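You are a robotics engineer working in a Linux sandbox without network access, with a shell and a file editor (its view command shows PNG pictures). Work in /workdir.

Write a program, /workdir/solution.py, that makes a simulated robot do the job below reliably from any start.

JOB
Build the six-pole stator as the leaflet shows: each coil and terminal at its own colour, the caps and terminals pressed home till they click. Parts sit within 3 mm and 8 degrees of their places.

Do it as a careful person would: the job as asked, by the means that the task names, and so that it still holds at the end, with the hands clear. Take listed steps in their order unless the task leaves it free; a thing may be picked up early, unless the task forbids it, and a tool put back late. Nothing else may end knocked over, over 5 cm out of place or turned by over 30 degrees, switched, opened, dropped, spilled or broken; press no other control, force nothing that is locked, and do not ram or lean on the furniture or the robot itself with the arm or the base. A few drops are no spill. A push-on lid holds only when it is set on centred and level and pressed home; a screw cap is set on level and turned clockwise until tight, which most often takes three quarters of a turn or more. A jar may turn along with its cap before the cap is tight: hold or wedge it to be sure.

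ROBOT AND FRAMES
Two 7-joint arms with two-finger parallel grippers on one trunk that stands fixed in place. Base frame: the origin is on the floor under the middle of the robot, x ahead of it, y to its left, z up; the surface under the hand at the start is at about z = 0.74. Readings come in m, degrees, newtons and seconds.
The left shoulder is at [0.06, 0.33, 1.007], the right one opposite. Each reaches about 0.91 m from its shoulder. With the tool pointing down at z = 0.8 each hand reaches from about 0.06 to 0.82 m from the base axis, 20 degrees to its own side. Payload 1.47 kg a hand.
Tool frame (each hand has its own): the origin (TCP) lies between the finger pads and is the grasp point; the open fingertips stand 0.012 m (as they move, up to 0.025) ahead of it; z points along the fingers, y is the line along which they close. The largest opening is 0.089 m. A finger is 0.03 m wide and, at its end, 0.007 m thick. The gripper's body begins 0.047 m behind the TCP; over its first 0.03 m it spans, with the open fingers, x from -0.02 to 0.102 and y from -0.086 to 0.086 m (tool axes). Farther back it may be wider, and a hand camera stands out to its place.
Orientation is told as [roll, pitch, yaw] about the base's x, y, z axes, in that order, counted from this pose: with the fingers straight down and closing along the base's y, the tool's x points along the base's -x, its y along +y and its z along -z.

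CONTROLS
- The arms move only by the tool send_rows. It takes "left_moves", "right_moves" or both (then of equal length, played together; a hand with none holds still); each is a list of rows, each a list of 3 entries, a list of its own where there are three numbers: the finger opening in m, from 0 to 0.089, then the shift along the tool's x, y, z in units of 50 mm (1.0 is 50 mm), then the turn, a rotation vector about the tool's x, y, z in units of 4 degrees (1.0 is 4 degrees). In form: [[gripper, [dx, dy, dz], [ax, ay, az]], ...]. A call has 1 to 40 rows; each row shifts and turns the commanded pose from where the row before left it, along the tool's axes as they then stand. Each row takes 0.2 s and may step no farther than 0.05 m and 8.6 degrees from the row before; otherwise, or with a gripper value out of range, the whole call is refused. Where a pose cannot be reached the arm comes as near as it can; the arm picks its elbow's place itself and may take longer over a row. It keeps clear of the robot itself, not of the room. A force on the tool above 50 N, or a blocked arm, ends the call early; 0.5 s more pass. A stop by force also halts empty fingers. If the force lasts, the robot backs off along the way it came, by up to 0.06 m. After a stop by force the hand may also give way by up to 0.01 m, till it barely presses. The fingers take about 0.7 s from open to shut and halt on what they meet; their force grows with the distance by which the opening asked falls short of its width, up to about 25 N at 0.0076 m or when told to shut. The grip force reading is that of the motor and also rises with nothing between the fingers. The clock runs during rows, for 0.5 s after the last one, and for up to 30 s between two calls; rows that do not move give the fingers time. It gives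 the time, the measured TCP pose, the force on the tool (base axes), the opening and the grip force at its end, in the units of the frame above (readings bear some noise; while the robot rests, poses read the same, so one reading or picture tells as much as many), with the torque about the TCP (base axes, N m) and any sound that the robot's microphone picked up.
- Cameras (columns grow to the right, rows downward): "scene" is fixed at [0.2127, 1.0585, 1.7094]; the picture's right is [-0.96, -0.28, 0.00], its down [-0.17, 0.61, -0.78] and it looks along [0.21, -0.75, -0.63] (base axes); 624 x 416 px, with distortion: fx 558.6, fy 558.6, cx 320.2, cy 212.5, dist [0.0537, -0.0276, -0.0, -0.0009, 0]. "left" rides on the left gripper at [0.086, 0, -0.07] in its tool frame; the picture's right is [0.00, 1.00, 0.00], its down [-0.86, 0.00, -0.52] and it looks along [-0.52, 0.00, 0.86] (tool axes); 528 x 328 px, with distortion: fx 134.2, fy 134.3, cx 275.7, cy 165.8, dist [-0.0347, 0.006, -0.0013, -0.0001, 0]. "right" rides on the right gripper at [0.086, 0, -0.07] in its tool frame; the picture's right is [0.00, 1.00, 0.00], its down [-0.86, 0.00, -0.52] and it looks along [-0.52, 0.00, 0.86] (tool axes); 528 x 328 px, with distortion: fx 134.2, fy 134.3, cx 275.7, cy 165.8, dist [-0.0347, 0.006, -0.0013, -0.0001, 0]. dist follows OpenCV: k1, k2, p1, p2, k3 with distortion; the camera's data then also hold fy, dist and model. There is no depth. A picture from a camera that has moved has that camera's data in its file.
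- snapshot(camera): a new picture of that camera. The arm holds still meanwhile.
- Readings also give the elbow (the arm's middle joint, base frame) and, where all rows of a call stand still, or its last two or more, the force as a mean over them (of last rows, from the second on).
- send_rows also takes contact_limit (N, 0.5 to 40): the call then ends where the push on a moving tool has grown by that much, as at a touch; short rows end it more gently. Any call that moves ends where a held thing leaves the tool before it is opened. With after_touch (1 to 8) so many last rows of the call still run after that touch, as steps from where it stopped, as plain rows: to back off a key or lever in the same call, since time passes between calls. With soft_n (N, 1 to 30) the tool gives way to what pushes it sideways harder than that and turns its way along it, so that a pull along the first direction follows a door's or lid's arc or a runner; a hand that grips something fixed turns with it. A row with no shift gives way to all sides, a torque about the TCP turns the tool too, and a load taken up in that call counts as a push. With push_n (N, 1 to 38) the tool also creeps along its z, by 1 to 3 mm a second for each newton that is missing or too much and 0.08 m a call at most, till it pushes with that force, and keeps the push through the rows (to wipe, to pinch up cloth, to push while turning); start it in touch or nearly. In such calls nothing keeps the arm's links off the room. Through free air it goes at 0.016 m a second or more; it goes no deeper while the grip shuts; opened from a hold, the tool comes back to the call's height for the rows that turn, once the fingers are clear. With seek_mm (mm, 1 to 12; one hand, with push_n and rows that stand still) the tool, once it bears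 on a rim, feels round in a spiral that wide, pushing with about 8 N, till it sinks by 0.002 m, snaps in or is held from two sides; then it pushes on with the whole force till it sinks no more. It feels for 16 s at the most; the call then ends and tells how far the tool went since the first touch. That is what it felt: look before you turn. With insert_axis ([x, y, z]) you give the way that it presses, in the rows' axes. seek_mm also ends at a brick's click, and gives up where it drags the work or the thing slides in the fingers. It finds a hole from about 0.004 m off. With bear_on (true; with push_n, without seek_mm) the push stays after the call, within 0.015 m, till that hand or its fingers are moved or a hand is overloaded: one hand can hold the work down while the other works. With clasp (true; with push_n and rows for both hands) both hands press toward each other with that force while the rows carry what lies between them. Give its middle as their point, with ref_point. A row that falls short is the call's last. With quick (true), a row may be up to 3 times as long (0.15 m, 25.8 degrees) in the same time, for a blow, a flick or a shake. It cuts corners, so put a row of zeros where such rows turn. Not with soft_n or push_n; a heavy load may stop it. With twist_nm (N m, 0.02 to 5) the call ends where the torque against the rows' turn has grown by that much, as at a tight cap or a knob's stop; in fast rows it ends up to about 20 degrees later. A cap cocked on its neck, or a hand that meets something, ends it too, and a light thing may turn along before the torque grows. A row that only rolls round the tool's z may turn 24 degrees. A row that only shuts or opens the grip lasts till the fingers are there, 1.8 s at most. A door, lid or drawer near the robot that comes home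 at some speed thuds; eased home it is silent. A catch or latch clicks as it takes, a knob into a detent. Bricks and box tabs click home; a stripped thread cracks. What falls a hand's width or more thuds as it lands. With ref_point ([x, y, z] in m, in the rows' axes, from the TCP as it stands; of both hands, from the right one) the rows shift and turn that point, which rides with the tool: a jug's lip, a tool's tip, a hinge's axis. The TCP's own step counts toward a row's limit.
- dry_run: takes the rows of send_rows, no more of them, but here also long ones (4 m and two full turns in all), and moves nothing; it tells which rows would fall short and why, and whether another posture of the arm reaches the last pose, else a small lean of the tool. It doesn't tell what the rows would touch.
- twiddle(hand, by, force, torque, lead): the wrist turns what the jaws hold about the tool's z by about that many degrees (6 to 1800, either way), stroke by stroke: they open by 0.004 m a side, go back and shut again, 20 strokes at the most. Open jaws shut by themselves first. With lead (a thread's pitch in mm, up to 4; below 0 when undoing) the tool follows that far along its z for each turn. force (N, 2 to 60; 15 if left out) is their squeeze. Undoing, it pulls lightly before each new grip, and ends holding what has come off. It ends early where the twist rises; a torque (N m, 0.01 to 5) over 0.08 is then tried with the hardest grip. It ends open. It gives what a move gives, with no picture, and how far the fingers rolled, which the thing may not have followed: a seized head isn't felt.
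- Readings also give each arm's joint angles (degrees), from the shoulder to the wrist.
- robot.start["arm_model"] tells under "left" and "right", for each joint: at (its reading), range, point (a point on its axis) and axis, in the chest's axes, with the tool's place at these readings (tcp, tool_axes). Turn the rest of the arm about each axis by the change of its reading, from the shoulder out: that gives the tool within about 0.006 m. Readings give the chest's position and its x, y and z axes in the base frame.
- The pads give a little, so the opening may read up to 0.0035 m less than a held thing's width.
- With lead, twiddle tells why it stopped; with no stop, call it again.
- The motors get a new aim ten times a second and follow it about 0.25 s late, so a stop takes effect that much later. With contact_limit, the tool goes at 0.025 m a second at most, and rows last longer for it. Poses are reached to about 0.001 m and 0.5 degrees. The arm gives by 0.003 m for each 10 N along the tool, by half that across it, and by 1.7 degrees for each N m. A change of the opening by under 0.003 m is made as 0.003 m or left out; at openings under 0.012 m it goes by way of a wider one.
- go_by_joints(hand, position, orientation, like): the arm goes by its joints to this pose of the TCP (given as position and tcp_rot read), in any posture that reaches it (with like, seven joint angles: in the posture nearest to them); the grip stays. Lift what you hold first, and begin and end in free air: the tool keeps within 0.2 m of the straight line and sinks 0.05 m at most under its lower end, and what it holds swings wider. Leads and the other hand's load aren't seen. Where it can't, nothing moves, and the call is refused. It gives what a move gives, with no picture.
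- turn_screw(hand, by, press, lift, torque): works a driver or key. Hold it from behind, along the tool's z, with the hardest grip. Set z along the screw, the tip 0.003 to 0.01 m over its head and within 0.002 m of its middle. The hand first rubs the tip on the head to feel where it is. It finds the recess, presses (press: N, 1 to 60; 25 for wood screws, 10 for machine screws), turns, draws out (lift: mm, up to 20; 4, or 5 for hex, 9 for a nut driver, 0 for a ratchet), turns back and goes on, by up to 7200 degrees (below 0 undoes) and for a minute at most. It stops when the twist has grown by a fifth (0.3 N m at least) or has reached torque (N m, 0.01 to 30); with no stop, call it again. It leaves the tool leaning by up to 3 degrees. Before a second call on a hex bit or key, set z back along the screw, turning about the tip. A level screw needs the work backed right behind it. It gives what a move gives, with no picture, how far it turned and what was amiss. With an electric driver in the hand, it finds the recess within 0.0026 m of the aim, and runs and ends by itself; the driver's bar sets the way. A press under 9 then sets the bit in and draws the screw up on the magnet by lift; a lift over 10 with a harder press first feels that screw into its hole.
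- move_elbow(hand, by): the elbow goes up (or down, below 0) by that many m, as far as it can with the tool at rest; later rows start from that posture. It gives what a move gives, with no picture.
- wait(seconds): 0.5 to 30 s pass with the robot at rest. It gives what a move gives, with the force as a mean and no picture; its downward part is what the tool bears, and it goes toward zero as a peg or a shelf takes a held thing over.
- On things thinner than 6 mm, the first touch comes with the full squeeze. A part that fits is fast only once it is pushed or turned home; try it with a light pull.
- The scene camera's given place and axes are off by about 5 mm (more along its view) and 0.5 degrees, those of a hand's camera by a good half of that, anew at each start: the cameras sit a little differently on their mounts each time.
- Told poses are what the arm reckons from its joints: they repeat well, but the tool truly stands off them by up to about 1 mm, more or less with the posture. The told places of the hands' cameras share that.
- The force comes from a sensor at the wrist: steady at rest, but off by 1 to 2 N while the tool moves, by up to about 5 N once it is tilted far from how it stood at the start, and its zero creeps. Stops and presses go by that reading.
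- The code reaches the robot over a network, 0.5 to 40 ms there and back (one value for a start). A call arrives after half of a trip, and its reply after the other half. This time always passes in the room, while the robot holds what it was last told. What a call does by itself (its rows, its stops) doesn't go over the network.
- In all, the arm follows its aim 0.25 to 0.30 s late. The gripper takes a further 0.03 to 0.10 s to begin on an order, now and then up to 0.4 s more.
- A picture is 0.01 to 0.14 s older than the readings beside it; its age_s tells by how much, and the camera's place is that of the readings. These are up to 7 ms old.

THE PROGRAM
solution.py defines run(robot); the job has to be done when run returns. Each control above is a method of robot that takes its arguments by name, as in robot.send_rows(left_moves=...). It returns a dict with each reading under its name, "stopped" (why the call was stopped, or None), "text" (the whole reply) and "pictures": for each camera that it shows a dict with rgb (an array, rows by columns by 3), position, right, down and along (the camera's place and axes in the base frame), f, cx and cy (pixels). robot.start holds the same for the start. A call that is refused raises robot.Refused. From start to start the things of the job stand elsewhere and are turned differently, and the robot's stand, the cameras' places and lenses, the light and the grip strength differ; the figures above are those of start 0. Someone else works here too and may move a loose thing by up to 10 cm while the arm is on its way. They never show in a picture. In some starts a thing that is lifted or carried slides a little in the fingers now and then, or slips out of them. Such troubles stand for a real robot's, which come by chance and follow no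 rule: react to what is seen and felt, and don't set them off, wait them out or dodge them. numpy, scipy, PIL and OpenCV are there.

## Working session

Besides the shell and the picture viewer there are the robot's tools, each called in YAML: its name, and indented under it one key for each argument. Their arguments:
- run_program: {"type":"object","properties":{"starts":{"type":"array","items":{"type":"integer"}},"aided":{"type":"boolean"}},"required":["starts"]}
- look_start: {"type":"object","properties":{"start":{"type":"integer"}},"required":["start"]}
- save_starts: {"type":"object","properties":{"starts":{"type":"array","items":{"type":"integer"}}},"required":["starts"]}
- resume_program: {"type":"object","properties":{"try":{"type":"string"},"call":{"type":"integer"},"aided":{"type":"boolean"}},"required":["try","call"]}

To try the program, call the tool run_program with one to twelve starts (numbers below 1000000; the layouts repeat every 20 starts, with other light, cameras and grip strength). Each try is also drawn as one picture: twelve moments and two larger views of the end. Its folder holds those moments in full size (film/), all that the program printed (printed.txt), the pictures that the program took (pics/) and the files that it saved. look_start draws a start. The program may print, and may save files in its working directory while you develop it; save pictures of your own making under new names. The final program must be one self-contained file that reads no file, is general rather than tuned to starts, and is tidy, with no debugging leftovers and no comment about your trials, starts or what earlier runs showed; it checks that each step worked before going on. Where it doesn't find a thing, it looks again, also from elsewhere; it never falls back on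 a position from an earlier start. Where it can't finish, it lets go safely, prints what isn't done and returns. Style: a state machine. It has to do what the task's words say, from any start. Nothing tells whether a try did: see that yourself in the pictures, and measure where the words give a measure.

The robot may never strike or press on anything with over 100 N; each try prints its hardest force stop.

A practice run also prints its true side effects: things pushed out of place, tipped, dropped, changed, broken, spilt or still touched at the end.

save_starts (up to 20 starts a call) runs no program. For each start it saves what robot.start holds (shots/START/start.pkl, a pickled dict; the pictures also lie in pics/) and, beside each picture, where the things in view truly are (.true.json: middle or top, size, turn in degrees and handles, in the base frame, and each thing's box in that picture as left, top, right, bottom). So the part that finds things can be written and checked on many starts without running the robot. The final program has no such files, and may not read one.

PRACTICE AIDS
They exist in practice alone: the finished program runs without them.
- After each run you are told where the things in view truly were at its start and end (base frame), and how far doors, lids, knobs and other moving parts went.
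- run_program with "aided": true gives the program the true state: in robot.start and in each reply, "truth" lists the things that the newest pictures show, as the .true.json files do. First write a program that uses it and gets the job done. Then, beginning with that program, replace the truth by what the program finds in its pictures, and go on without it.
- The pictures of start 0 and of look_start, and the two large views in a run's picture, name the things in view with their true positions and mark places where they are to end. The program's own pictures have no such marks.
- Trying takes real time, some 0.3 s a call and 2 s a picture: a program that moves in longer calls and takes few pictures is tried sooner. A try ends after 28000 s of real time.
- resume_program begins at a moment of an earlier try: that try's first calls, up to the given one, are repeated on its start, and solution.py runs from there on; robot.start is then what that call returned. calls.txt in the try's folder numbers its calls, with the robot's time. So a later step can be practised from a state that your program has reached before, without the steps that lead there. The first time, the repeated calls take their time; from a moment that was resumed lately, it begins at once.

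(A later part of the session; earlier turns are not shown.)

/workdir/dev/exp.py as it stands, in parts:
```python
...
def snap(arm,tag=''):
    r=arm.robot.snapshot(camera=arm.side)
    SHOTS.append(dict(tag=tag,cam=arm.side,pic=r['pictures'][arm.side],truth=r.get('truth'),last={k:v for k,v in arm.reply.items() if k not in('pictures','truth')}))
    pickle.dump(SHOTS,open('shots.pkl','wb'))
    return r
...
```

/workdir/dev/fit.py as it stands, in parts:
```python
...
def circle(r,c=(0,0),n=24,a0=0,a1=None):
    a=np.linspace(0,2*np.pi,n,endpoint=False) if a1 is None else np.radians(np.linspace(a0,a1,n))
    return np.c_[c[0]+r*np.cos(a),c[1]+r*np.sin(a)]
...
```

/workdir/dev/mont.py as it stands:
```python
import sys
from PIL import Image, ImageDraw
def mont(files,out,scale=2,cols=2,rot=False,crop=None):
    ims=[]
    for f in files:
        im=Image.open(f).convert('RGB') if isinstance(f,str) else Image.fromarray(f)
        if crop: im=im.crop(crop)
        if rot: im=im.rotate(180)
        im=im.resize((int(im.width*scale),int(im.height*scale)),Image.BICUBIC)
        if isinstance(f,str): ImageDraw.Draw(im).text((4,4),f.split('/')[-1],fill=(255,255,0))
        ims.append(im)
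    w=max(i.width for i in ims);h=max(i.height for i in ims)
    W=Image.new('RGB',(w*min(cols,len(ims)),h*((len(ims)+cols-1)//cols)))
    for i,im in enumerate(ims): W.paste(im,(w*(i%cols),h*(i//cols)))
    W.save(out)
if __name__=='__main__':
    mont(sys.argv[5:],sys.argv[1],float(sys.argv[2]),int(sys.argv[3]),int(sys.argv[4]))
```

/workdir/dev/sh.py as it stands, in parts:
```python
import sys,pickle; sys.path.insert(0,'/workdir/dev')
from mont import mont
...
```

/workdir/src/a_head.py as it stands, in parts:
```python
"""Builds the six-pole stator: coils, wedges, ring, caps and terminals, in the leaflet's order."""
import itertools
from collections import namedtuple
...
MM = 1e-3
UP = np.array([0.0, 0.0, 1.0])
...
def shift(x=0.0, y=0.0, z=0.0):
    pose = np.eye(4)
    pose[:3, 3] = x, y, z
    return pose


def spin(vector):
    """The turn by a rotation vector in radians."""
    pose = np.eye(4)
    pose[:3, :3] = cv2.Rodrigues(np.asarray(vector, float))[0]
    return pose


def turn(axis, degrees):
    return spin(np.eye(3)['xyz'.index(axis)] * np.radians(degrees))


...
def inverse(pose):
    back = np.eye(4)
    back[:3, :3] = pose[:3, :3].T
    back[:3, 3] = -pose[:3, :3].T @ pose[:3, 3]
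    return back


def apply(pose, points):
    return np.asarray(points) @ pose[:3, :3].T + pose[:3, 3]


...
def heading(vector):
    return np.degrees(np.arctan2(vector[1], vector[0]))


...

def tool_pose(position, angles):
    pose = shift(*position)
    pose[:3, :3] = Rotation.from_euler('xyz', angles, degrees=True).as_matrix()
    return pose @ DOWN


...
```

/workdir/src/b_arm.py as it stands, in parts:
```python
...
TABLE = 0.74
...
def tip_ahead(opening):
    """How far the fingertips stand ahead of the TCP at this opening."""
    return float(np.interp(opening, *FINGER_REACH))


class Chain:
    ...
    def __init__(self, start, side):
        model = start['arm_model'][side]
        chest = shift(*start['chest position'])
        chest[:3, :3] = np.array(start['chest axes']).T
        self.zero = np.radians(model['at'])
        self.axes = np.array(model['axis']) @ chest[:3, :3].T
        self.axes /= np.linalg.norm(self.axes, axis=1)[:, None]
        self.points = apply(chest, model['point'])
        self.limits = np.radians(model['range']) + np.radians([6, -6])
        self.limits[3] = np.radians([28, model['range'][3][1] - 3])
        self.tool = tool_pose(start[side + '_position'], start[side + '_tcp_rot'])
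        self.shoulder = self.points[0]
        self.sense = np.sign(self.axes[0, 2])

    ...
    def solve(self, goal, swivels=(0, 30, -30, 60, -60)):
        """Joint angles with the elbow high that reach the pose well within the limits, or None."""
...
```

View /tmp/a.png

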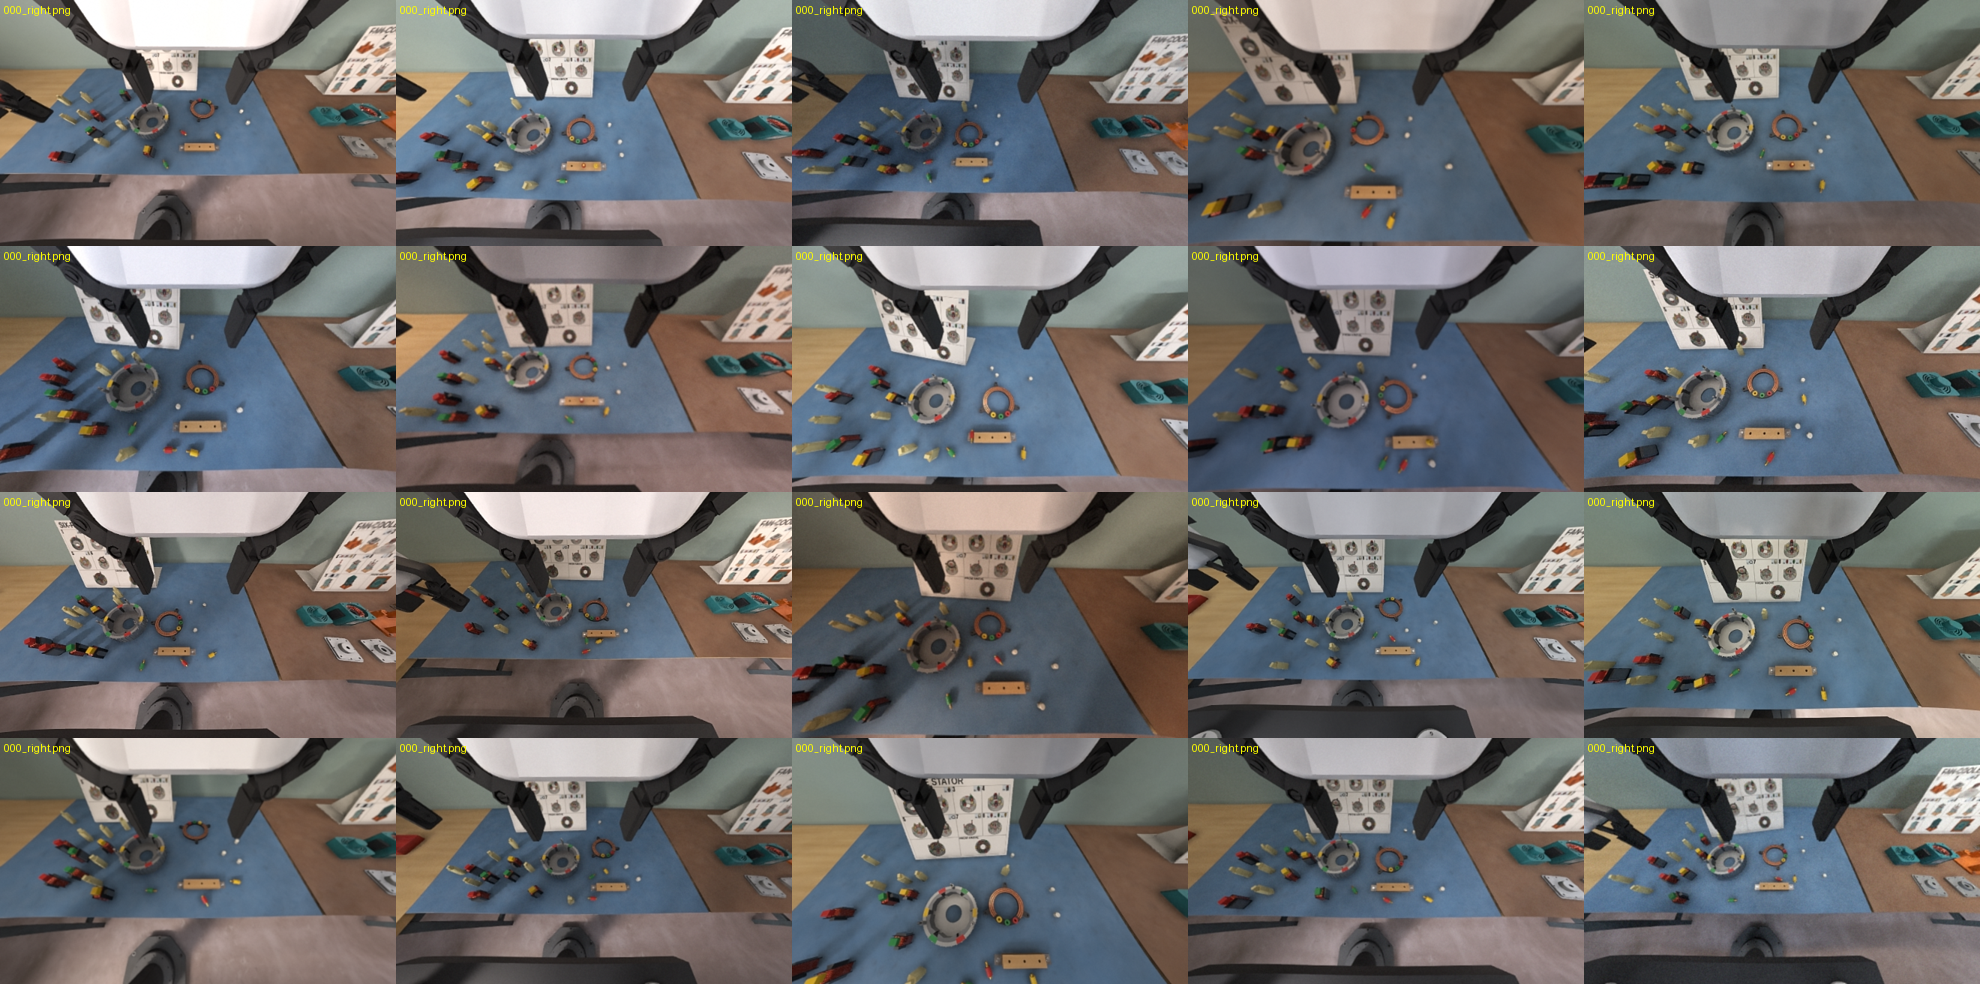

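```bash
cd /workdir; cat > src/c_shapes.py <<'E'


# ------------------------------------------------------------------ what the things look like

# Each colour is an ellipsoid around (red - green, blue - green, brightness), in logarithms relative to the mat.
COLOURS = {
    'mat': ((0, 0, 0), (0.1, 0.1, 0.4)),
    'dark': ((0, 0, 0), (0.1, 0.1, 0.4)),
    'grey': ((0, 0, 0), (0.1, 0.1, 0.4)),
    'white': ((0, 0, 0), (0.1, 0.1, 0.4)),
    'cream': ((0, 0, 0), (0.1, 0.1, 0.4)),
    'wood': ((0, 0, 0), (0.1, 0.1, 0.4)),
    'brass': ((0, 0, 0), (0.1, 0.1, 0.4)),
    'track': ((0, 0, 0), (0.1, 0.1, 0.4)),
    'wire': ((0, 0, 0), (0.1, 0.1, 0.4)),
    'red': ((0, 0, 0), (0.1, 0.1, 0.4)),
    'green': ((0, 0, 0), (0.1, 0.1, 0.4)),
    'yellow': ((0, 0, 0), (0.1, 0.1, 0.4)),
}

# A convex solid in mm. `crisp`: its edges show in pictures. `upper`: the top's outline, if it tapers.
Prism = namedtuple('Prism', 'colour outline bottom top crisp upper', defaults=(True, None))


class Shape:
    """A rigid form made of prisms, with lines (outline, height) drawn on it."""

    def __init__(self, prisms, lines=(), spacing=2.0):
        self.hulls, self.planes, self.colours = [], [], [list(COLOURS).index(p.colour) for p in prisms]
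        edges, triangles, owners = [], [], []
        for number, prism in enumerate(prisms):
            low = np.insert(np.array(prism.outline, float), 2, prism.bottom, axis=1) * MM
            high = np.insert(np.array(prism.outline if prism.upper is None else prism.upper, float), 2, prism.top, axis=1) * MM
            next_low, next_high = np.roll(low, -1, 0), np.roll(high, -1, 0)
            side, up = unit(np.cross(next_low - low, high - low)), np.tile(UP, (len(low), 1))
            self.hulls.append(np.r_[low, high])
            self.planes.append(np.r_[np.c_[side, -(side * low).sum(1)], [[*UP, -high[0, 2]], [*-UP, low[0, 2]]]])
            triangles += [*zip(low, next_low, high), *zip(next_low, next_high, high),
                          *((high.mean(0), a, b) for a, b in zip(high, next_high)),
                          *((low.mean(0), b, a) for a, b in zip(low, next_low))]
            owners += [number] * 4 * len(low)
            if prism.crisp:
                edges += [*zip(low, next_low, side, -up), *zip(high, next_high, side, up),
                          *zip(low, high, side, np.roll(side, 1, 0))]
        for outline, height in lines:
            points = np.insert(np.array(outline, float), 2, height, axis=1) * MM
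            edges += [(a, b, UP, UP) for a, b in zip(points, points[1:])]
        self.corners = np.concatenate(self.hulls)
        self.centre = (self.corners.min(0) + self.corners.max(0)) / 2
        self.radius = np.linalg.norm(self.corners - self.centre, axis=1).max()
        if spacing:
            self.sample_faces(np.array(triangles), np.array(self.colours)[owners], spacing * MM)
        if edges:
            self.sample_edges(np.array(edges), max(1.2, spacing / 2) * MM)

    def sample_faces(self, triangles, colours, spacing):
        spans = triangles[:, 1:] - triangles[:, :1]
        normals = np.cross(spans[:, 0], spans[:, 1])
        areas = np.cumsum(np.linalg.norm(normals, axis=1) / 2)
        which = np.searchsorted(areas, np.arange(spacing ** 2 / 2, areas[-1], spacing ** 2))
        shares = np.arange(len(which))[:, None] * [0.75488, 0.56984] % 1
        shares = np.where(shares.sum(1, keepdims=True) > 1, 1 - shares, shares)
        points, normals = triangles[which, 0] + (spans[which] * shares[..., None]).sum(1), unit(normals[which])
        bare = self.gap(points + 0.1 * MM * normals) > 0
        self.points, self.normals, self.paint, self.patch = points[bare], normals[bare], colours[which][bare], spacing ** 2

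    def sample_edges(self, edges, spacing):
        lengths = np.linalg.norm(edges[:, 1] - edges[:, 0], axis=1)
        counts = np.maximum(1, ((lengths - 1.6 * MM) / spacing).astype(int) + 1)
        start, end, first, second = np.repeat(edges, counts, 0).transpose(1, 0, 2)
        along = np.concatenate([np.arange(count) - (count - 1) / 2 for count in counts])[:, None] * spacing
        self.edge_ways, self.edge_faces = unit(end - start), np.stack([first, second], 1)
        self.edge_points = (start + end) / 2 + along * self.edge_ways
        bend = (first * second).sum(1)
        self.edge_sharp = (bend < 0.9) | (bend > 0.99999)

    def gap(self, points):
        """About how far each point is from the form; below zero inside."""
        return np.min([(planes[:, :3] @ points.T + planes[:, 3:]).max(0) for planes in self.planes], axis=0)

    def entry(self, eye, rays):
        """How far each ray from the eye goes till it meets the form, and which colour it meets."""
        depths, colours = np.full(len(rays), np.inf), np.zeros(len(rays), int)
        for hull, planes, colour in zip(self.hulls, self.planes, self.colours):
            near = within_ball(rays, hull.mean(0) - eye, np.linalg.norm(hull - hull.mean(0), axis=1).max())
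            rates = planes[:, :3] @ rays[near].T + 1e-12
            steps = -(planes[:, :3] @ eye + planes[:, 3] + 2e-5)[:, None] / rates
            enter, leave = np.where(rates < 0, steps, 0).max(0), np.where(rates > 0, steps, np.inf).min(0)
            hit = (enter > 0) & (enter < leave) & (enter < depths[near])
            depths[near[hit]], colours[near[hit]] = enter[hit], colour
        return depths, colours

    def edges_seen_from(self, eye):
        sight = self.edge_points - eye
        facing = ((self.edge_faces * sight[:, None]).sum(2) < 0).sum(1)
        shown = np.flatnonzero((facing == 1) | ((facing == 2) & self.edge_sharp))
        return shown[self.entry(eye, unit(sight[shown]))[0] > np.linalg.norm(sight[shown], axis=1) - 0.3 * MM]


def unit(vectors):
    return vectors / np.linalg.norm(vectors, axis=-1, keepdims=True)


def within_ball(rays, way, radius):
    """The numbers of the rays that pass through a ball."""
    slack = way @ way - radius ** 2
    return np.flatnonzero(rays @ way > np.sqrt(slack)) if slack > 0 else np.arange(len(rays))


def box(x0, x1, y0, y1=None):
    y0, y1 = (-y0, y0) if y1 is None else sorted((y0, y1))
    return [(x0, y0), (x1, y0), (x1, y1), (x0, y1)]


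def arc(radius, first, last, count):
    angles = np.radians(np.linspace(first, last, count))
    return radius * np.c_[np.cos(angles), np.sin(angles)]


def disc(radius, centre=(0, 0), count=24):
    return arc(radius, 0, 360, count + 1)[:-1] + centre


def turned(outline, degrees):
    return np.array(outline, float) @ turn('z', degrees)[:2, :2].T


def closed(outline):
    return np.r_[outline, outline[:1]]


def sector(inner, outer, first, last):
    return np.r_[arc(outer, first, last, 3), arc(inner, last, first, 2)]


MARKS = {30: 'red', 90: 'yellow', 150: 'green', 210: 'red', 270: 'yellow', 330: 'green'}
SOCKETS = {180: 'green', 150: 'yellow', 210: 'red'}
STUDS = (0, 112, -112)


def housing_shape():
    prisms, lines = [], [(arc(28, 0, 360, 49), 6)]
    cheek = np.array([(59.1, 4.9), (81.2, 13), (79.4, 21.6), (76.6, 30), (59.1, 23.2)])
    for angle, colour in MARKS.items():
        walls = (cheek, cheek[::-1] * (1, -1), [(67.3, -7.9), (81.2, -13), (82.3, 0), (81.2, 13), (67.3, 7.9)],
                 turned([(62.8, -9.4), (81.4, -12.3), (82.3, 0), (81.4, 12.3), (62.8, 9.4)], 30))
        prisms += [Prism('grey', turned(wall, angle), 0, 51.15, False) for wall in walls]
        prisms += [Prism('grey', sector(28.5, 68, angle + a, angle + a + 30), 0, 5.95, False) for a in (0, 30)]
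        prisms.append(Prism(colour, sector(68.3, 82.3, angle - 9, angle + 9), 51, 51.25, False))
        lines.append((closed(np.r_[arc(67.75, angle - 9, angle + 9, 5), arc(82.4, angle + 9, angle - 9, 5)]), 51.25))
        lines += [(arc(radius, angle + 11, angle + 49, 10), 51.2) for radius in (73.4, 82.3)]
        lines += [(turned([(67.3, 7.9 * s), (59.1, 4.9 * s), (59.1, 15 * s)], angle), 51.2) for s in (1, -1)]
    for angle in STUDS:
        place = turned((76, 0), angle)
        prisms += [Prism('grey', disc(5.5, place), 51.2, 75), Prism('grey', disc(2.5, place), 75, 90.5)]
    return Shape(prisms, lines, 4)


def coil_shape(colour):
    return Shape([Prism(colour, box(-7.9, 7.9, 9.8), 53.4, 68),
                  Prism('dark', box(10, 11.5, 17), 0, 54.4), Prism('dark', box(-11.5, -10, 17), 0, 54.4),
                  Prism('dark', [(-17, -14), (-11.5, -17), (-11.5, 17), (-17, 14)], 11, 45),
                  Prism('dark', [(11.5, -4.6), (19.9, -7.6), (19.9, 7.6), (11.5, 4.6)], 11, 45),
                  Prism('wire', box(-10, 10, 15.5), 4, 50.4, False), Prism('wire', box(-10, 10, 12), 1, 53.9, False)])


def wedge_shape():
    return Shape([Prism('cream', box(-6.9, 6.9, 3.8), 54, 67.5),
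                  Prism('cream', [(-11.2, -3.75), (6.25, -13.8), (9, -9.2), (9, 9.2), (6.25, 13.8), (-11.2, 3.75)], 0, 54)])


def ring_shape():
    prisms = [Prism('dark', sector(44.5, 62, a, a + 20), 0, 9, False) for a in range(-170, 190, 20)]
    prisms += [Prism('track', sector(46.5, 59.8, a, a + 20), 9, 9.4, False) for a in range(-130, 130, 20)]
    prisms += [Prism(colour, disc(8.6, turned((52.9, 0), angle)), 9, 14) for angle, colour in SOCKETS.items()]
    lines = [(arc(radius + side, -130, 130, 60), 9.4) for radius in (47.4, 52.9, 58.4) for side in (-1.4, 1.4)]
    ear = np.r_[[(62, -8.2)], arc(8.2, -90, 90, 9) + (76, 0), [(62, 8.2)]]
    for angle in STUDS:
        prisms.append(Prism('dark', turned(ear, angle), 0, 9, False))
        lines += [(turned(ear, angle), 9), (turned(closed(disc(3.2, (76, 0), 12)), angle), 9)]
    return Shape(prisms, lines, 3)


def cap_shape():
    return Shape([Prism('white', disc(7.5), 0, 13), Prism('white', disc(7.5), 13, 15, upper=disc(5.6)),
                  Prism('dark', disc(2.7, count=8), -0.05, 1, False)], spacing=1.3)


def terminal_shape(colour):
    return Shape([Prism('brass', disc(2.4, count=16), 0, 12), Prism(colour, disc(7), 12, 32),
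                  Prism('brass', disc(3.5, count=16), 32, 37)], spacing=1.3)


HOLES = (-43, 0, 43)


def block_shape():
    tabs = [Prism('grey', box(-11, 11, 62.5 * s, 85 * s), 0, 3, False) for s in (1, -1)]
    return Shape([Prism('wood', box(-14, 14, 62.5), 0, 18)] + tabs, [(closed(disc(3, (0, y), 12)), 18) for y in HOLES], 3)


def leaflet_shape():
    return Shape([Prism('white', box(0, 190, 212), 0, 262, False, box(136, 138, 212))], spacing=12)


@functools.lru_cache(maxsize=None)
def hand_shape(opening):
    """The gripper with its camera and wrist, in the tool's frame, for an opening in mm."""
    half, tip = opening / 2, tip_ahead(opening * MM) / MM
    prisms = [Prism('white', box(-30, 30, 62), -120, -47, False), Prism('white', box(30, 104, 30), -115, -47, False),
              Prism('white', disc(55, count=8), -300, -100, False)]
    for s in (1, -1):
        prisms += [Prism('dark', box(-16, 16, s * half, s * (half + 7.3)), tip - 40, tip, False),
                   Prism('dark', box(-8, 8, s * half, s * (half + 14)), tip - 40, tip - 11, False),
                   Prism('dark', box(-12, 12, s * half, s * (half + 18)), tip - 53, tip - 39, False),
                   Prism('dark', box(-14, 14, s * half, s * (half + 36)), -77, tip - 50, False)]
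    return Shape(prisms, spacing=0)
E
sed -i 's/^import itertools/import functools\nimport itertools/' src/a_head.py
cat > src/d_sight.py <<'E'


# ------------------------------------------------------------------ seeing

class Thing:
    """Something on the mat: its kind, colour, form and pose."""

    def __init__(self, kind, colour, pose):
        self.kind, self.colour, self.pose = kind, colour, pose
        self.shape = shape_of(kind, colour)

    @property
    def centre(self):
        return apply(self.pose, self.shape.centre)

    def __str__(self):
        return f'{self.colour} {self.kind}'.strip()


@functools.lru_cache(maxsize=None)
def shape_of(kind, colour):
    maker = {'housing': housing_shape, 'coil': coil_shape, 'wedge': wedge_shape, 'ring': ring_shape, 'cap': cap_shape,
             'terminal': terminal_shape, 'block': block_shape, 'leaflet': leaflet_shape}[kind]
    return maker(colour) if colour else maker()


def nudge(change):
    """The pose for a small change: three shifts and a rotation vector."""
    return shift(*change[:3]) @ spin(change[3:])


def camera_pose(picture):
    pose = shift(*picture['position'])
    pose[:3, :3] = Rotation.from_matrix(np.c_[picture['right'], picture['down'], picture['along']]).as_matrix()
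    return pose


class Camera:
    """A hand's camera: its lens, its told mount, and the error of that mount once it is measured."""

    def __init__(self, picture, tool):
        self.focal = np.array([picture['f'], picture.get('fy', picture['f'])])
        self.middle = np.array([picture['cx'], picture['cy']])
        self.lens = np.array(picture.get('dist', np.zeros(5)), float)
        self.height, self.width = picture['rgb'].shape[:2]
        self.mount, self.error = inverse(tool) @ camera_pose(picture), np.zeros(6)
        target = (np.mgrid[:self.height, :self.width][::-1].reshape(2, -1).T - self.middle) / self.focal
        flat = target
        for _ in range(12):
            flat = flat + target - self.distort(flat)
        self.rays = unit(np.insert(flat, 2, 1, axis=1))
        self.field = np.abs(flat).max(0)
        self.mat = self.mat_colour(picture['rgb'])

    @staticmethod
    def mat_colour(rgb):
        """The logarithm of the mat's colour: it is the bluest large area in sight."""
        logs = np.log(cv2.blur(rgb, (5, 5))[::3, ::3].reshape(-1, 3) + 6.0)
        blueness = logs[:, 2] - logs[:, 0]
        return np.median(logs[blueness > np.percentile(blueness, 95) - 0.15], axis=0)

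    def distort(self, flat):
        k1, k2, p1, p2, k3 = self.lens
        x, y = flat[..., 0], flat[..., 1]
        r2 = x * x + y * y
        gain = 1 + r2 * (k1 + r2 * (k2 + r2 * k3)) + 2 * p1 * y + 2 * p2 * x
        return np.stack([x * gain + p2 * r2, y * gain + p1 * r2], -1)

    def pixels(self, points):
        """Column and row of points given in the camera's frame."""
        flat = points[..., :2] / np.maximum(points[..., 2:], 1e-4)
        return self.distort(np.clip(flat, -1.1 * self.field, 1.1 * self.field)) * self.focal + self.middle

    def cells(self, points):
        """The numbers of the pixels that show the points; the picture's rim stands for all outside it."""
        pixels = np.clip(self.pixels(points) + 0.5, 0, (self.width - 1, self.height - 1)).astype(int)
        return pixels[..., 1] * self.width + pixels[..., 0]


class View:
    """One picture, with how well each pixel suits each colour."""

    def __init__(self, camera, picture, opening):
        self.camera, self.told, self.slack = camera, camera_pose(picture), np.zeros(6)
        self.tool = self.told @ inverse(camera.mount)
        self.rgb = picture['rgb'].astype(np.float32)
        self.tones = self.tones_of(self.rgb)
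        suits = np.array([1 / (1 + (((self.tones - middle) / spread) ** 2).sum(1) ** 3) for middle, spread in COLOURS.values()])
        self.rewards = (1.25 * suits - 0.25 - 0.75 * suits[0] * (1 - suits)).astype(np.float16)
        self.drawings = {}
        cells, _, _ = self.draw(hand_shape(round(opening / MM)), self.tool)
        covered = np.pad(np.zeros((camera.height - 2, camera.width - 2), np.uint8), 1, constant_values=1)
        covered.flat[cells] = 1
        self.covered = cv2.dilate(covered, np.ones((7, 7), np.uint8)).ravel() > 0
        self.hide_behind([])

    def tones_of(self, rgb):
        red, green, blue = (np.log(rgb.reshape(-1, 3) + 6) - self.camera.mat).T
        return np.c_[red - green, blue - green, (red + green + blue) / 3].astype(np.float32)

    @property
    def pose(self):
        return self.told @ nudge(self.camera.error + self.slack)

    def draw(self, shape, pose):
        """The pixels that a form covers, with its depth and colour there."""
        seen = inverse(self.pose) @ pose
        cells = within_ball(self.camera.rays, apply(seen, shape.centre), shape.radius)
        depths, colours = shape.entry(inverse(seen)[:3, 3], self.camera.rays[cells] @ seen[:3, :3])
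        hit = np.isfinite(depths)
        return cells[hit], depths[hit].astype(np.float32), colours[hit].astype(np.uint8)

    def hide_behind(self, things):
        """From now on, what lies behind these things or behind the hand doesn't count."""
        depth = np.full(len(self.covered), 9, np.float32)
        self.known = np.zeros(len(depth), np.uint8)
        for thing in things:
            if thing not in self.drawings or self.drawings[thing][0] is not thing.pose:
                self.drawings[thing] = (thing.pose, *self.draw(thing.shape, thing.pose))
            _, cells, depths, colours = self.drawings[thing]
            front = depths < depth[cells]
            depth[cells[front]], self.known[cells[front]] = depths[front], colours[front]
        self.depth = cv2.erode(depth.reshape(self.rgb.shape[:2]), np.ones((3, 3), np.uint8)).ravel() + 3 * MM
        self.depth[self.covered] = 0

    def likeness(self, shape, poses, every):
        """For each pose: the reward summed over the form's visible faces, and their area, in pixels."""
        seen = inverse(self.pose) @ poses
        turns = seen[:, :3, :3].transpose(0, 2, 1)
        points, normals = shape.points[::every] @ turns + seen[:, None, :3, 3], shape.normals[::every] @ turns
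        cells, distances = self.camera.cells(points), np.sqrt(np.einsum('...i,...i', points, points))
        facing = np.maximum(-np.einsum('...i,...i', points, normals), 0) * (distances < self.depth[cells])
        areas = facing / distances ** 3 * (shape.patch * every * self.camera.focal[0] ** 2)
        return (areas * self.rewards[shape.paint[::every], cells]).sum(1), areas.sum(1)

    def edges(self, thing, reach):
        """Finds a thing's edges within `reach` pixels of where its pose puts them.

        Gives the edge points in the camera's frame, how far each lies from the edge found (pixels),
        how that changes as the point moves, and a weight.
        """
        seen = inverse(self.pose) @ thing.pose
        shown = thing.shape.edges_seen_from(inverse(seen)[:3, 3])
        points = apply(seen, thing.shape.edge_points[shown])
        pixels = self.camera.pixels(points)
        ways = self.camera.pixels(points + MM * thing.shape.edge_ways[shown] @ seen[:3, :3].T) - pixels
        lengths = np.linalg.norm(ways, axis=1)
        good = (np.linalg.norm(points, axis=1) < self.depth[self.camera.cells(points)]) & (lengths > 0.2)
        points, pixels, ways, lengths = points[good], pixels[good], unit(ways[good]), lengths[good]
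        if len(points) == 0:
            return points, lengths, points, lengths
        across, steps = ways[:, ::-1] * (-1, 1), np.arange(-reach - 0.75, reach + 0.76, 0.25)
        lines = [(pixels + side * ways)[:, None] + steps[:, None] * across[:, None] for side in (-0.5, 0.5)]
        profile = sum(cv2.remap(self.rgb, line.astype(np.float32), None, cv2.INTER_CUBIC) for line in lines) / 2
        slope, steps = np.linalg.norm(profile[:, 4:] - profile[:, :-4], axis=2), steps[3:-3]
        peaks = np.where((slope[:, 1:-1] >= slope[:, :-2]) & (slope[:, 1:-1] > slope[:, 2:]), slope[:, 1:-1], 0)
        best, rows = (peaks * np.exp(-0.5 * (steps / (0.6 * reach)) ** 2)).argmax(1), np.arange(len(points))
        before, peak, after = (slope[rows, best + i] for i in range(3))
        found = steps[best] + 0.125 * (before - after) / np.minimum(before - 2 * peak + after, -1e-6)
        weights = np.clip((peaks[rows, best] - 8) / 25, 0, 1) * np.sqrt(np.minimum(lengths, 1))
        rates = np.stack([((self.camera.pixels(points + step) - pixels) * across).sum(1) for step in np.eye(3) * 1e-5], 1) / 1e-5
        return points, -np.where(weights > 0, found, 0), rates, weights


def freedom(shifts, turns):
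    """How far a pose may be off along and about each axis, from mm and degrees."""
    return np.r_[np.array(shifts) * MM, np.radians(turns)]


def likeness(views, shape, poses, every=1):
    """The summed reward of each pose, and the area that it is summed over."""
    return np.sum([view.likeness(shape, np.array(poses), every) for view in views], axis=0)


def climb(views, shape, pose, spread, rounds=6, count=24, every=1):
    """The pose nearby whose colours suit the pictures best."""
    random = np.random.default_rng(0)
    for number in range(rounds):
        changes = random.normal(size=(count // 2, 6)) * spread * 0.65 ** number
        changes = np.r_[np.zeros((1, 6)), changes, -changes]
        centre, moves = apply(pose, shape.centre), np.tile(np.eye(4), (len(changes), 1, 1))
        moves[:, :3, :3] = Rotation.from_rotvec(changes[:, 3:]).as_matrix()
        moves[:, :3, 3] = centre - moves[:, :3, :3] @ centre + changes[:, :3]
        poses = moves @ pose
        pose = poses[likeness(views, shape, poses, every)[0].argmax()]
    return pose


def adjust(views, loose, others=(), reaches=(2.5, 2, 1.5, 1.2), mounts=False):
    """Moves things till their edges lie on those in the pictures.

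    `loose` lists (thing, frame, freedom): each thing moves along and about its frame's axes, about as far as
    its freedom says. With `mounts`, the camera of the views is corrected too. Tells what share of each
    thing's edges was found.
    """
    size = 6 * (len(loose) + len(views) + 1)
    slack = freedom([0.4] * 3, [0.08] * 3) * (1 if len(views) > 1 else 1e-3)
    mount = freedom([3] * 3, [0.3] * 3) * (1 if mounts else 1e-4)
    prior = np.concatenate([spread for _, _, spread in loose] + [slack] * len(views) + [mount]) ** -2.0
    starts, state, camera = [thing.pose for thing, _, _ in loose], np.zeros(size), views[0].camera
    error = camera.error
    for view in views:
        view.slack = np.zeros(6)
    for reach in reaches:
        blocks, misses, weights, owners = [], [], [], []
        for v, view in enumerate(views):
            for t, (thing, frame, _) in enumerate(loose):
                view.hide_behind([other for other in [*others, *(entry[0] for entry in loose)] if other is not thing])
                points, miss, rates, weight = view.edges(thing, reach)
                local = inverse(frame) @ view.pose
                local_rates = rates @ local[:3, :3].T
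                block = np.zeros((len(points), size // 6, 6))
                block[:, t] = np.c_[local_rates, np.cross(apply(local, points), local_rates)]
                block[:, len(loose) + v] = block[:, -1] = -np.c_[rates, np.cross(points, rates)]
                blocks.append(block.reshape(-1, size))
                misses.append(miss), weights.append(weight), owners.append(np.full(len(miss), t))
        jacobian, miss, weight, owner = (np.concatenate(rows) for rows in (blocks, misses, weights, owners))
        step = np.zeros(size)
        for _ in range(6):
            weighted = jacobian.T * (weight / (1 + ((miss + jacobian @ step) / (0.25 * reach)) ** 2) / 0.6 ** 2)
            step = -np.linalg.solve(weighted @ jacobian + np.diag(prior), weighted @ miss + prior * state)
        state += step
        changes = state.reshape(-1, 6)
        for (thing, frame, _), start, change in zip(loose, starts, changes):
            thing.pose = frame @ nudge(change) @ inverse(frame) @ start
        for view, change in zip(views, changes[len(loose):]):
            view.slack = change.copy()
        camera.error = error + changes[-1]
    found = (np.abs(miss + jacobian @ step) < 0.5) & (weight > 0.1)
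    return [found[owner == t].sum() / max((owner == t).sum(), 10) for t in range(len(loose))]
E
cat > dev/lib.py <<'E'
import sys,pickle,json,time,glob,os
sys.path.insert(0,'/workdir/dev')
from mont import mont
for f in sorted(glob.glob('/workdir/src/[a-y]_*.py')): exec(compile(open(f).read(),f,'exec'))
np.set_printoptions(precision=2,suppress=True,linewidth=190)
def load(run):
    S=pickle.load(open(f'/workdir/runs/{run}/shots.pkl','rb')); cams={}
    p=f'/workdir/runs/{run}/start.pkl'
    if os.path.exists(p):
        st=pickle.load(open(p,'rb'))
        for h in ('left','right'): cams[h]=Camera(st['pictures'][h],tool_pose(st[h+'_position'],st[h+'_tcp_rot']))
    for s in S:
        h=s['cam']; l=s['last']
        if h not in cams: cams[h]=Camera(s['pic'],tool_pose(l[h+'_position'],l[h+'_tcp_rot']))
    return S,cams
def view(S,cams,i):
    s=S[i]; return View(cams[s['cam']],s['pic'],s['last'][s['cam']+'_width'])
def truths(S):
    out=[]
    for s in S:
        for t in s['truth'] or []:
            n=t['name']; c=np.array(t['centre'])
            if any(np.linalg.norm(c-o[1])<0.004 for o in out): continue
            out.append((t,c))
    T=[]
    for t,c in out:
        n=t['name']; col=n.split('-')[0].split()[0]; P=shift(c[0],c[1],t['foot_top_z'][0])@turn('z',t['yaw'])
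        if 'coil' in n: T.append(Thing('coil',col,P@shift(-0.0015)))
        elif 'wedge' in n: T.append(Thing('wedge','',P@shift(0.0011)))
        elif 'ring' in n: T.append(Thing('ring','',P@turn('z',90)))
        elif 'cap' in n: T.append(Thing('cap','',P))
        elif 'terminal' in n and t['size'][2]<0.02: T.append(Thing('terminal',col,P@shift(z=0.007)@turn('y',-90)@shift(z=-0.0185)))
    return T
def overlay(v,things,scale=3,crop=None,mask=True):
    im=cv2.resize(v.rgb.astype(np.uint8),None,fx=scale,fy=scale,interpolation=cv2.INTER_CUBIC)
    if mask:
        m=cv2.resize(v.covered.reshape(v.rgb.shape[:2]).astype(np.uint8),None,fx=scale,fy=scale,interpolation=cv2.INTER_NEAREST)
        im[(m>0)&(cv2.erode(m,np.ones((3,3)))==0)]=(0,255,255)
    for t in things:
        v.hide_behind([o for o in things if o is not t])
        if hasattr(t.shape,'edge_points'):
            p,miss,r,w=v.edges(t,1.5); uv=v.camera.pixels(p)
        else:
            h=t.shape.hulls[0]; n=len(h)//2; pr=[(i,(i+1)%n) for i in range(n)]+[(i,i+n) for i in range(n)]
            uv=v.camera.pixels(apply(inverse(v.pose)@t.pose,np.concatenate([np.linspace(h[a],h[b],60) for a,b in pr]))); w=np.ones(len(uv)); miss=0*w
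        for q,ww,m in zip(uv,w,miss):
            x,y=((q+0.5)*scale-0.5).round().astype(int)
            im[max(y,0):y+1+(scale>3),max(x,0):x+1+(scale>3)]=(0,255,0) if ww>0.1 and abs(m)<0.5 else (255,0,255)
    if crop is not None:
        c=v.camera.pixels(apply(inverse(v.pose),crop[0])); r=crop[1]
        im=cv2.getRectSubPix(im,(2*r*scale,2*r*scale),tuple(float(a) for a in ((c+0.5)*scale).round()))
    return im[::-1,::-1].copy()
def fmt(t):
    p=t.pose; tilt=np.degrees(np.arccos(np.clip(p[2,2],-1,1)))
    return f'{str(t):16s} {p[0,3]*1e3:7.1f} {p[1,3]*1e3:7.1f} {p[2,3]*1e3-740:5.1f} yaw {heading(p[:3,0]) if tilt<45 else heading(-p[:3,2]):6.1f} tilt {tilt:5.1f}'
E
cat > /tmp/t1.py <<'E'
exec(open('/workdir/dev/lib.py').read())
t=time.time()
for k,c in (('housing',''),('coil','red'),('wedge',''),('ring',''),('cap',''),('terminal','red'),('block',''),('leaflet','')):
    s=shape_of(k,c); print(k,len(s.points),len(getattr(s,'edge_points',[])),round(time.time()-t,2))
S,cams=load('004_start1'); print(time.time()-t)
V=[view(S,cams,i) for i in range(9)]; print(time.time()-t)
H=Thing('housing','',shift(0.4696,-0.030,TABLE))
T=truths(S)
print(adjust(V,[(H,H.pose,freedom([10,10,.01],[.01,.01,3]))],T,(5,4,3,2,1.5,1.2),True),time.time()-t,fmt(H),cams['left'].error[:3]*1e3,np.degrees(cams['left'].error[3:]))
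S2,c2=load('010_start1'); c2['left'].error=cams['left'].error
mont([overlay(V[3],[H]+T,2),overlay(view(S2,c2,5),[H],2),overlay(view(S2,c2,4),[H],2),overlay(view(S2,c2,30),[H],2)],'/tmp/a.png',1,2)
E
python3 /tmp/t1.py
```

```text
housing 5932 2334 0.03
coil 2669 1156 0.04
wedge 1364 492 0.04
ring 2516 1206 0.05
cap 604 360 0.05
terminal 866 688 0.05
block 1641 484 0.05
leaflet 2570 0 0.05
0.22604799270629883
1.2191693782806396
[np.float64(0.8874020494273659)] 1.6064231395721436 housing            469.4   -29.4   0.0 yaw   -0.1 tilt   0.0 [ 1.99 -2.31  4.53] [-0.16 -0.03 -0.04]
```

View /tmp/a.png

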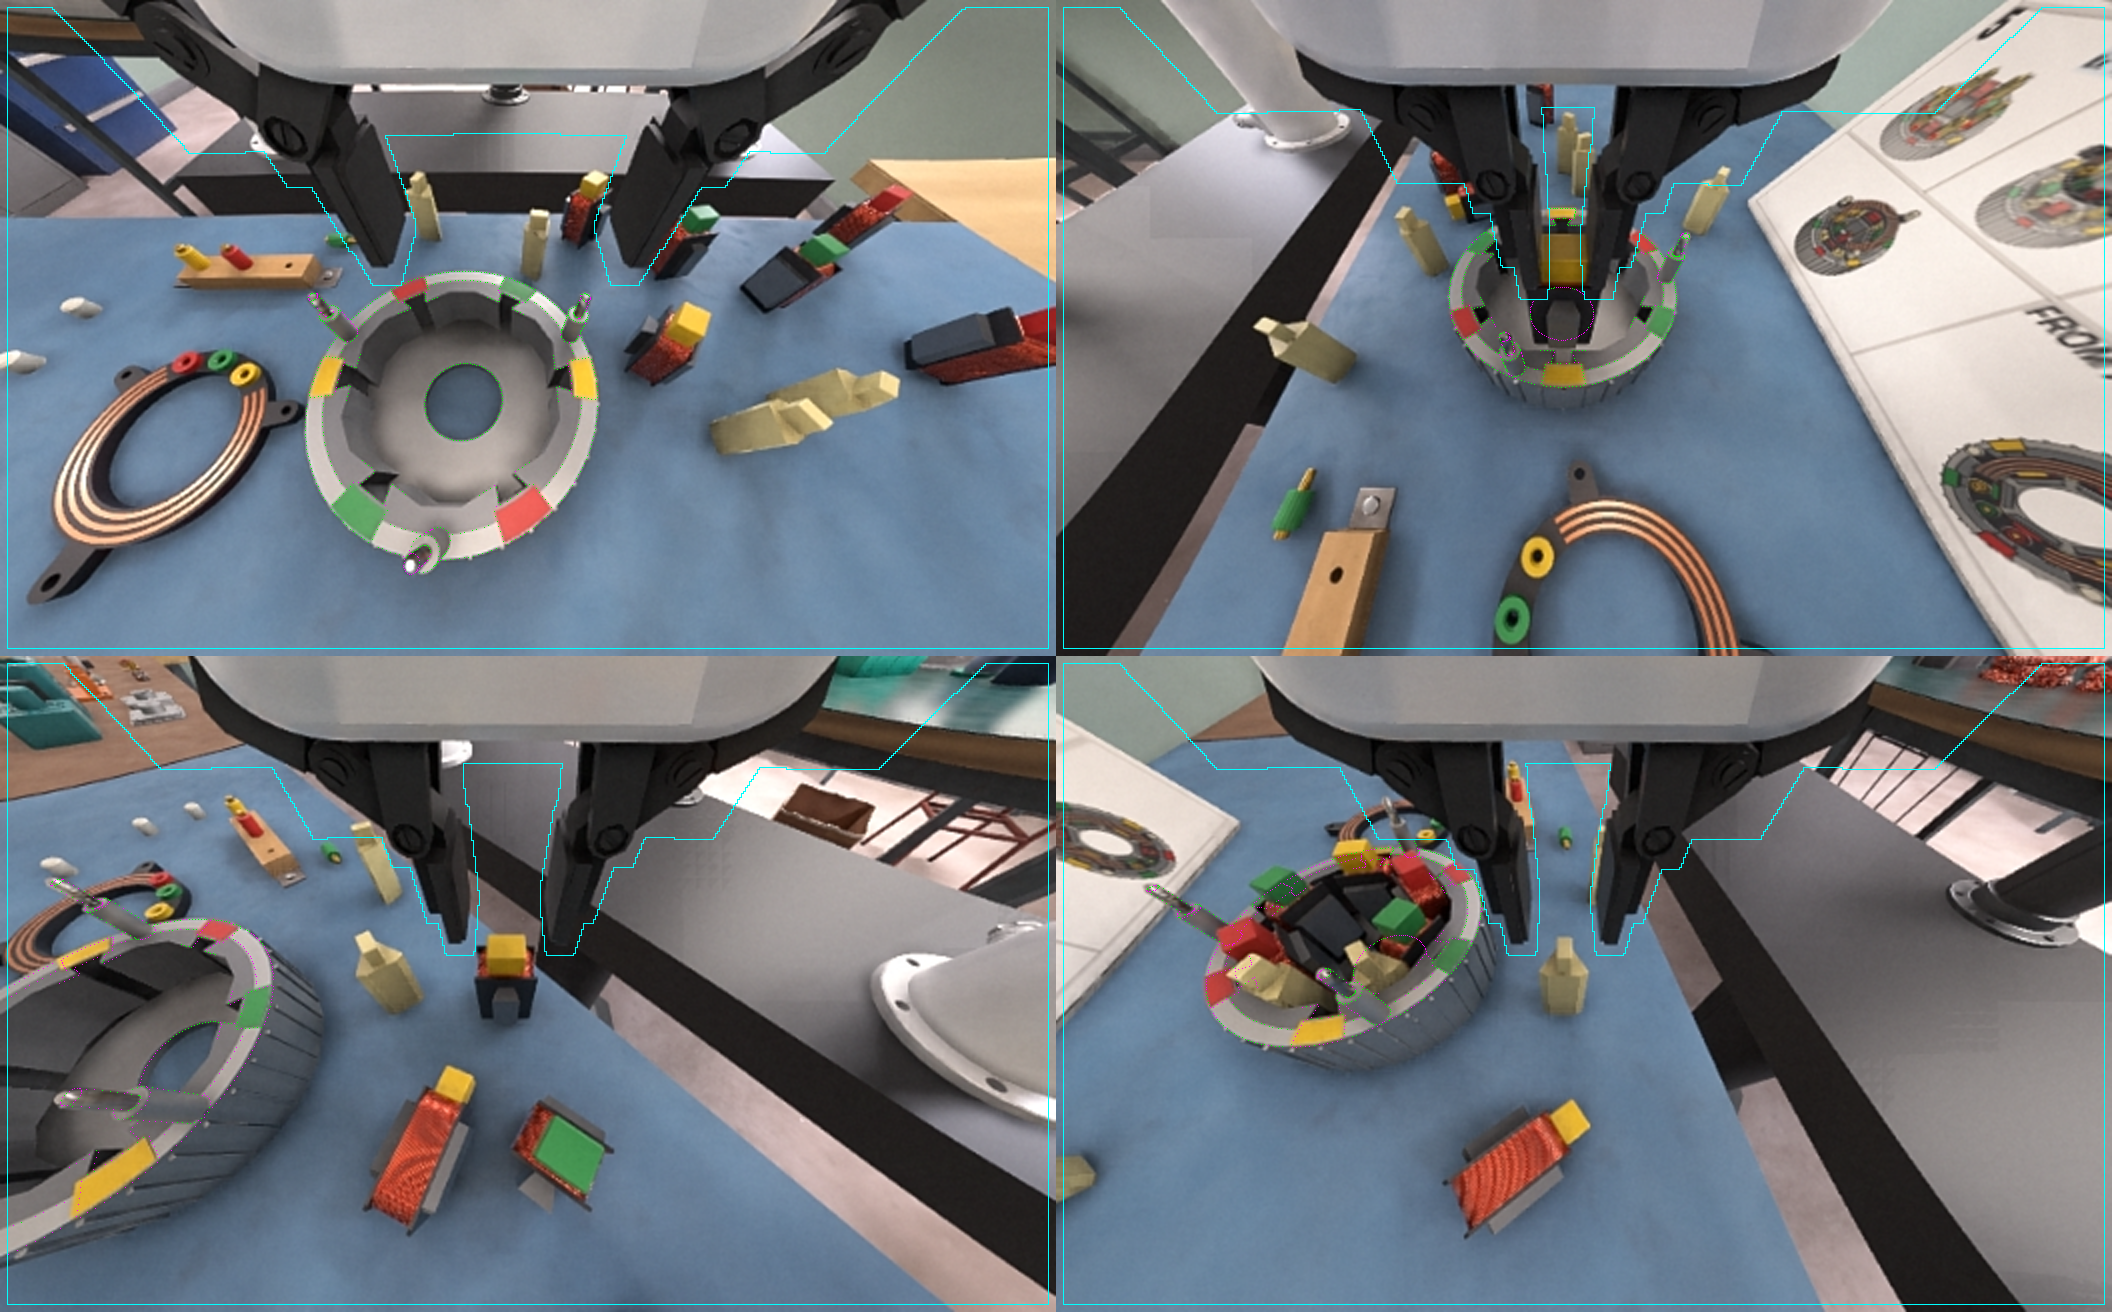

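```bash
cd /workdir; cat > /tmp/t2.py <<'E'
exec(open('/workdir/dev/lib.py').read())
S,cams=load('005_start1')
print([(i,s['tag'],s['cam'],s['last'][s['cam']+'_width']) for i,s in enumerate(S)])
cams['left'].error=np.r_[np.array([1.99,-2.31,4.53])*MM,np.radians([-0.16,-0.03,-0.04])]
ims=[]
for i in [i for i,s in enumerate(S) if s['cam']=='left'][:8]:
    v=view(S,cams,i); w=S[i]['last']['left_width']; sc=4
    im=cv2.resize((255*(v.rgb/255)**0.5).astype(np.uint8),None,fx=sc,fy=sc,interpolation=cv2.INTER_CUBIC)
    for h in hand_shape(round(w*1e3)).hulls[3:7]:
        n=4; pr=[(i,(i+1)%n) for i in range(n)]+[(i,i+n) for i in range(n)]+[(4+i,4+(i+1)%n) for i in range(n)]
        uv=v.camera.pixels(apply(inverse(v.pose)@v.tool,np.concatenate([np.linspace(h[a],h[b],25) for a,b in pr])))
        for q in uv: cv2.circle(im,tuple(((q+.5)*sc).astype(int).tolist()),1,(0,255,0),-1)
    ims.append(im[170*sc:290*sc,215*sc:360*sc][::-1,::-1].copy())
mont(ims,'/tmp/a.png',1,4)
E
python3 /tmp/t2.py
```

```text
[(0, 'F', 'right', 0.0888), (1, 'F', 'right', 0.06), (2, 'F', 'right', 0.04), (3, 'F', 'right', 0.03), (4, 'F', 'right', 0.0199), (5, 'F', 'right', 0.012), (6, 'F', 'right', 0.0)]Traceback (most recent call last):
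  File "/tmp/t2.py", line 4, in <module>
    cams['left'].error=np.r_[np.array([1.99,-2.31,4.53])*MM,np.radians([-0.16,-0.03,-0.04])]
    ~~~~^^^^^^^^
KeyError: 'left'
```

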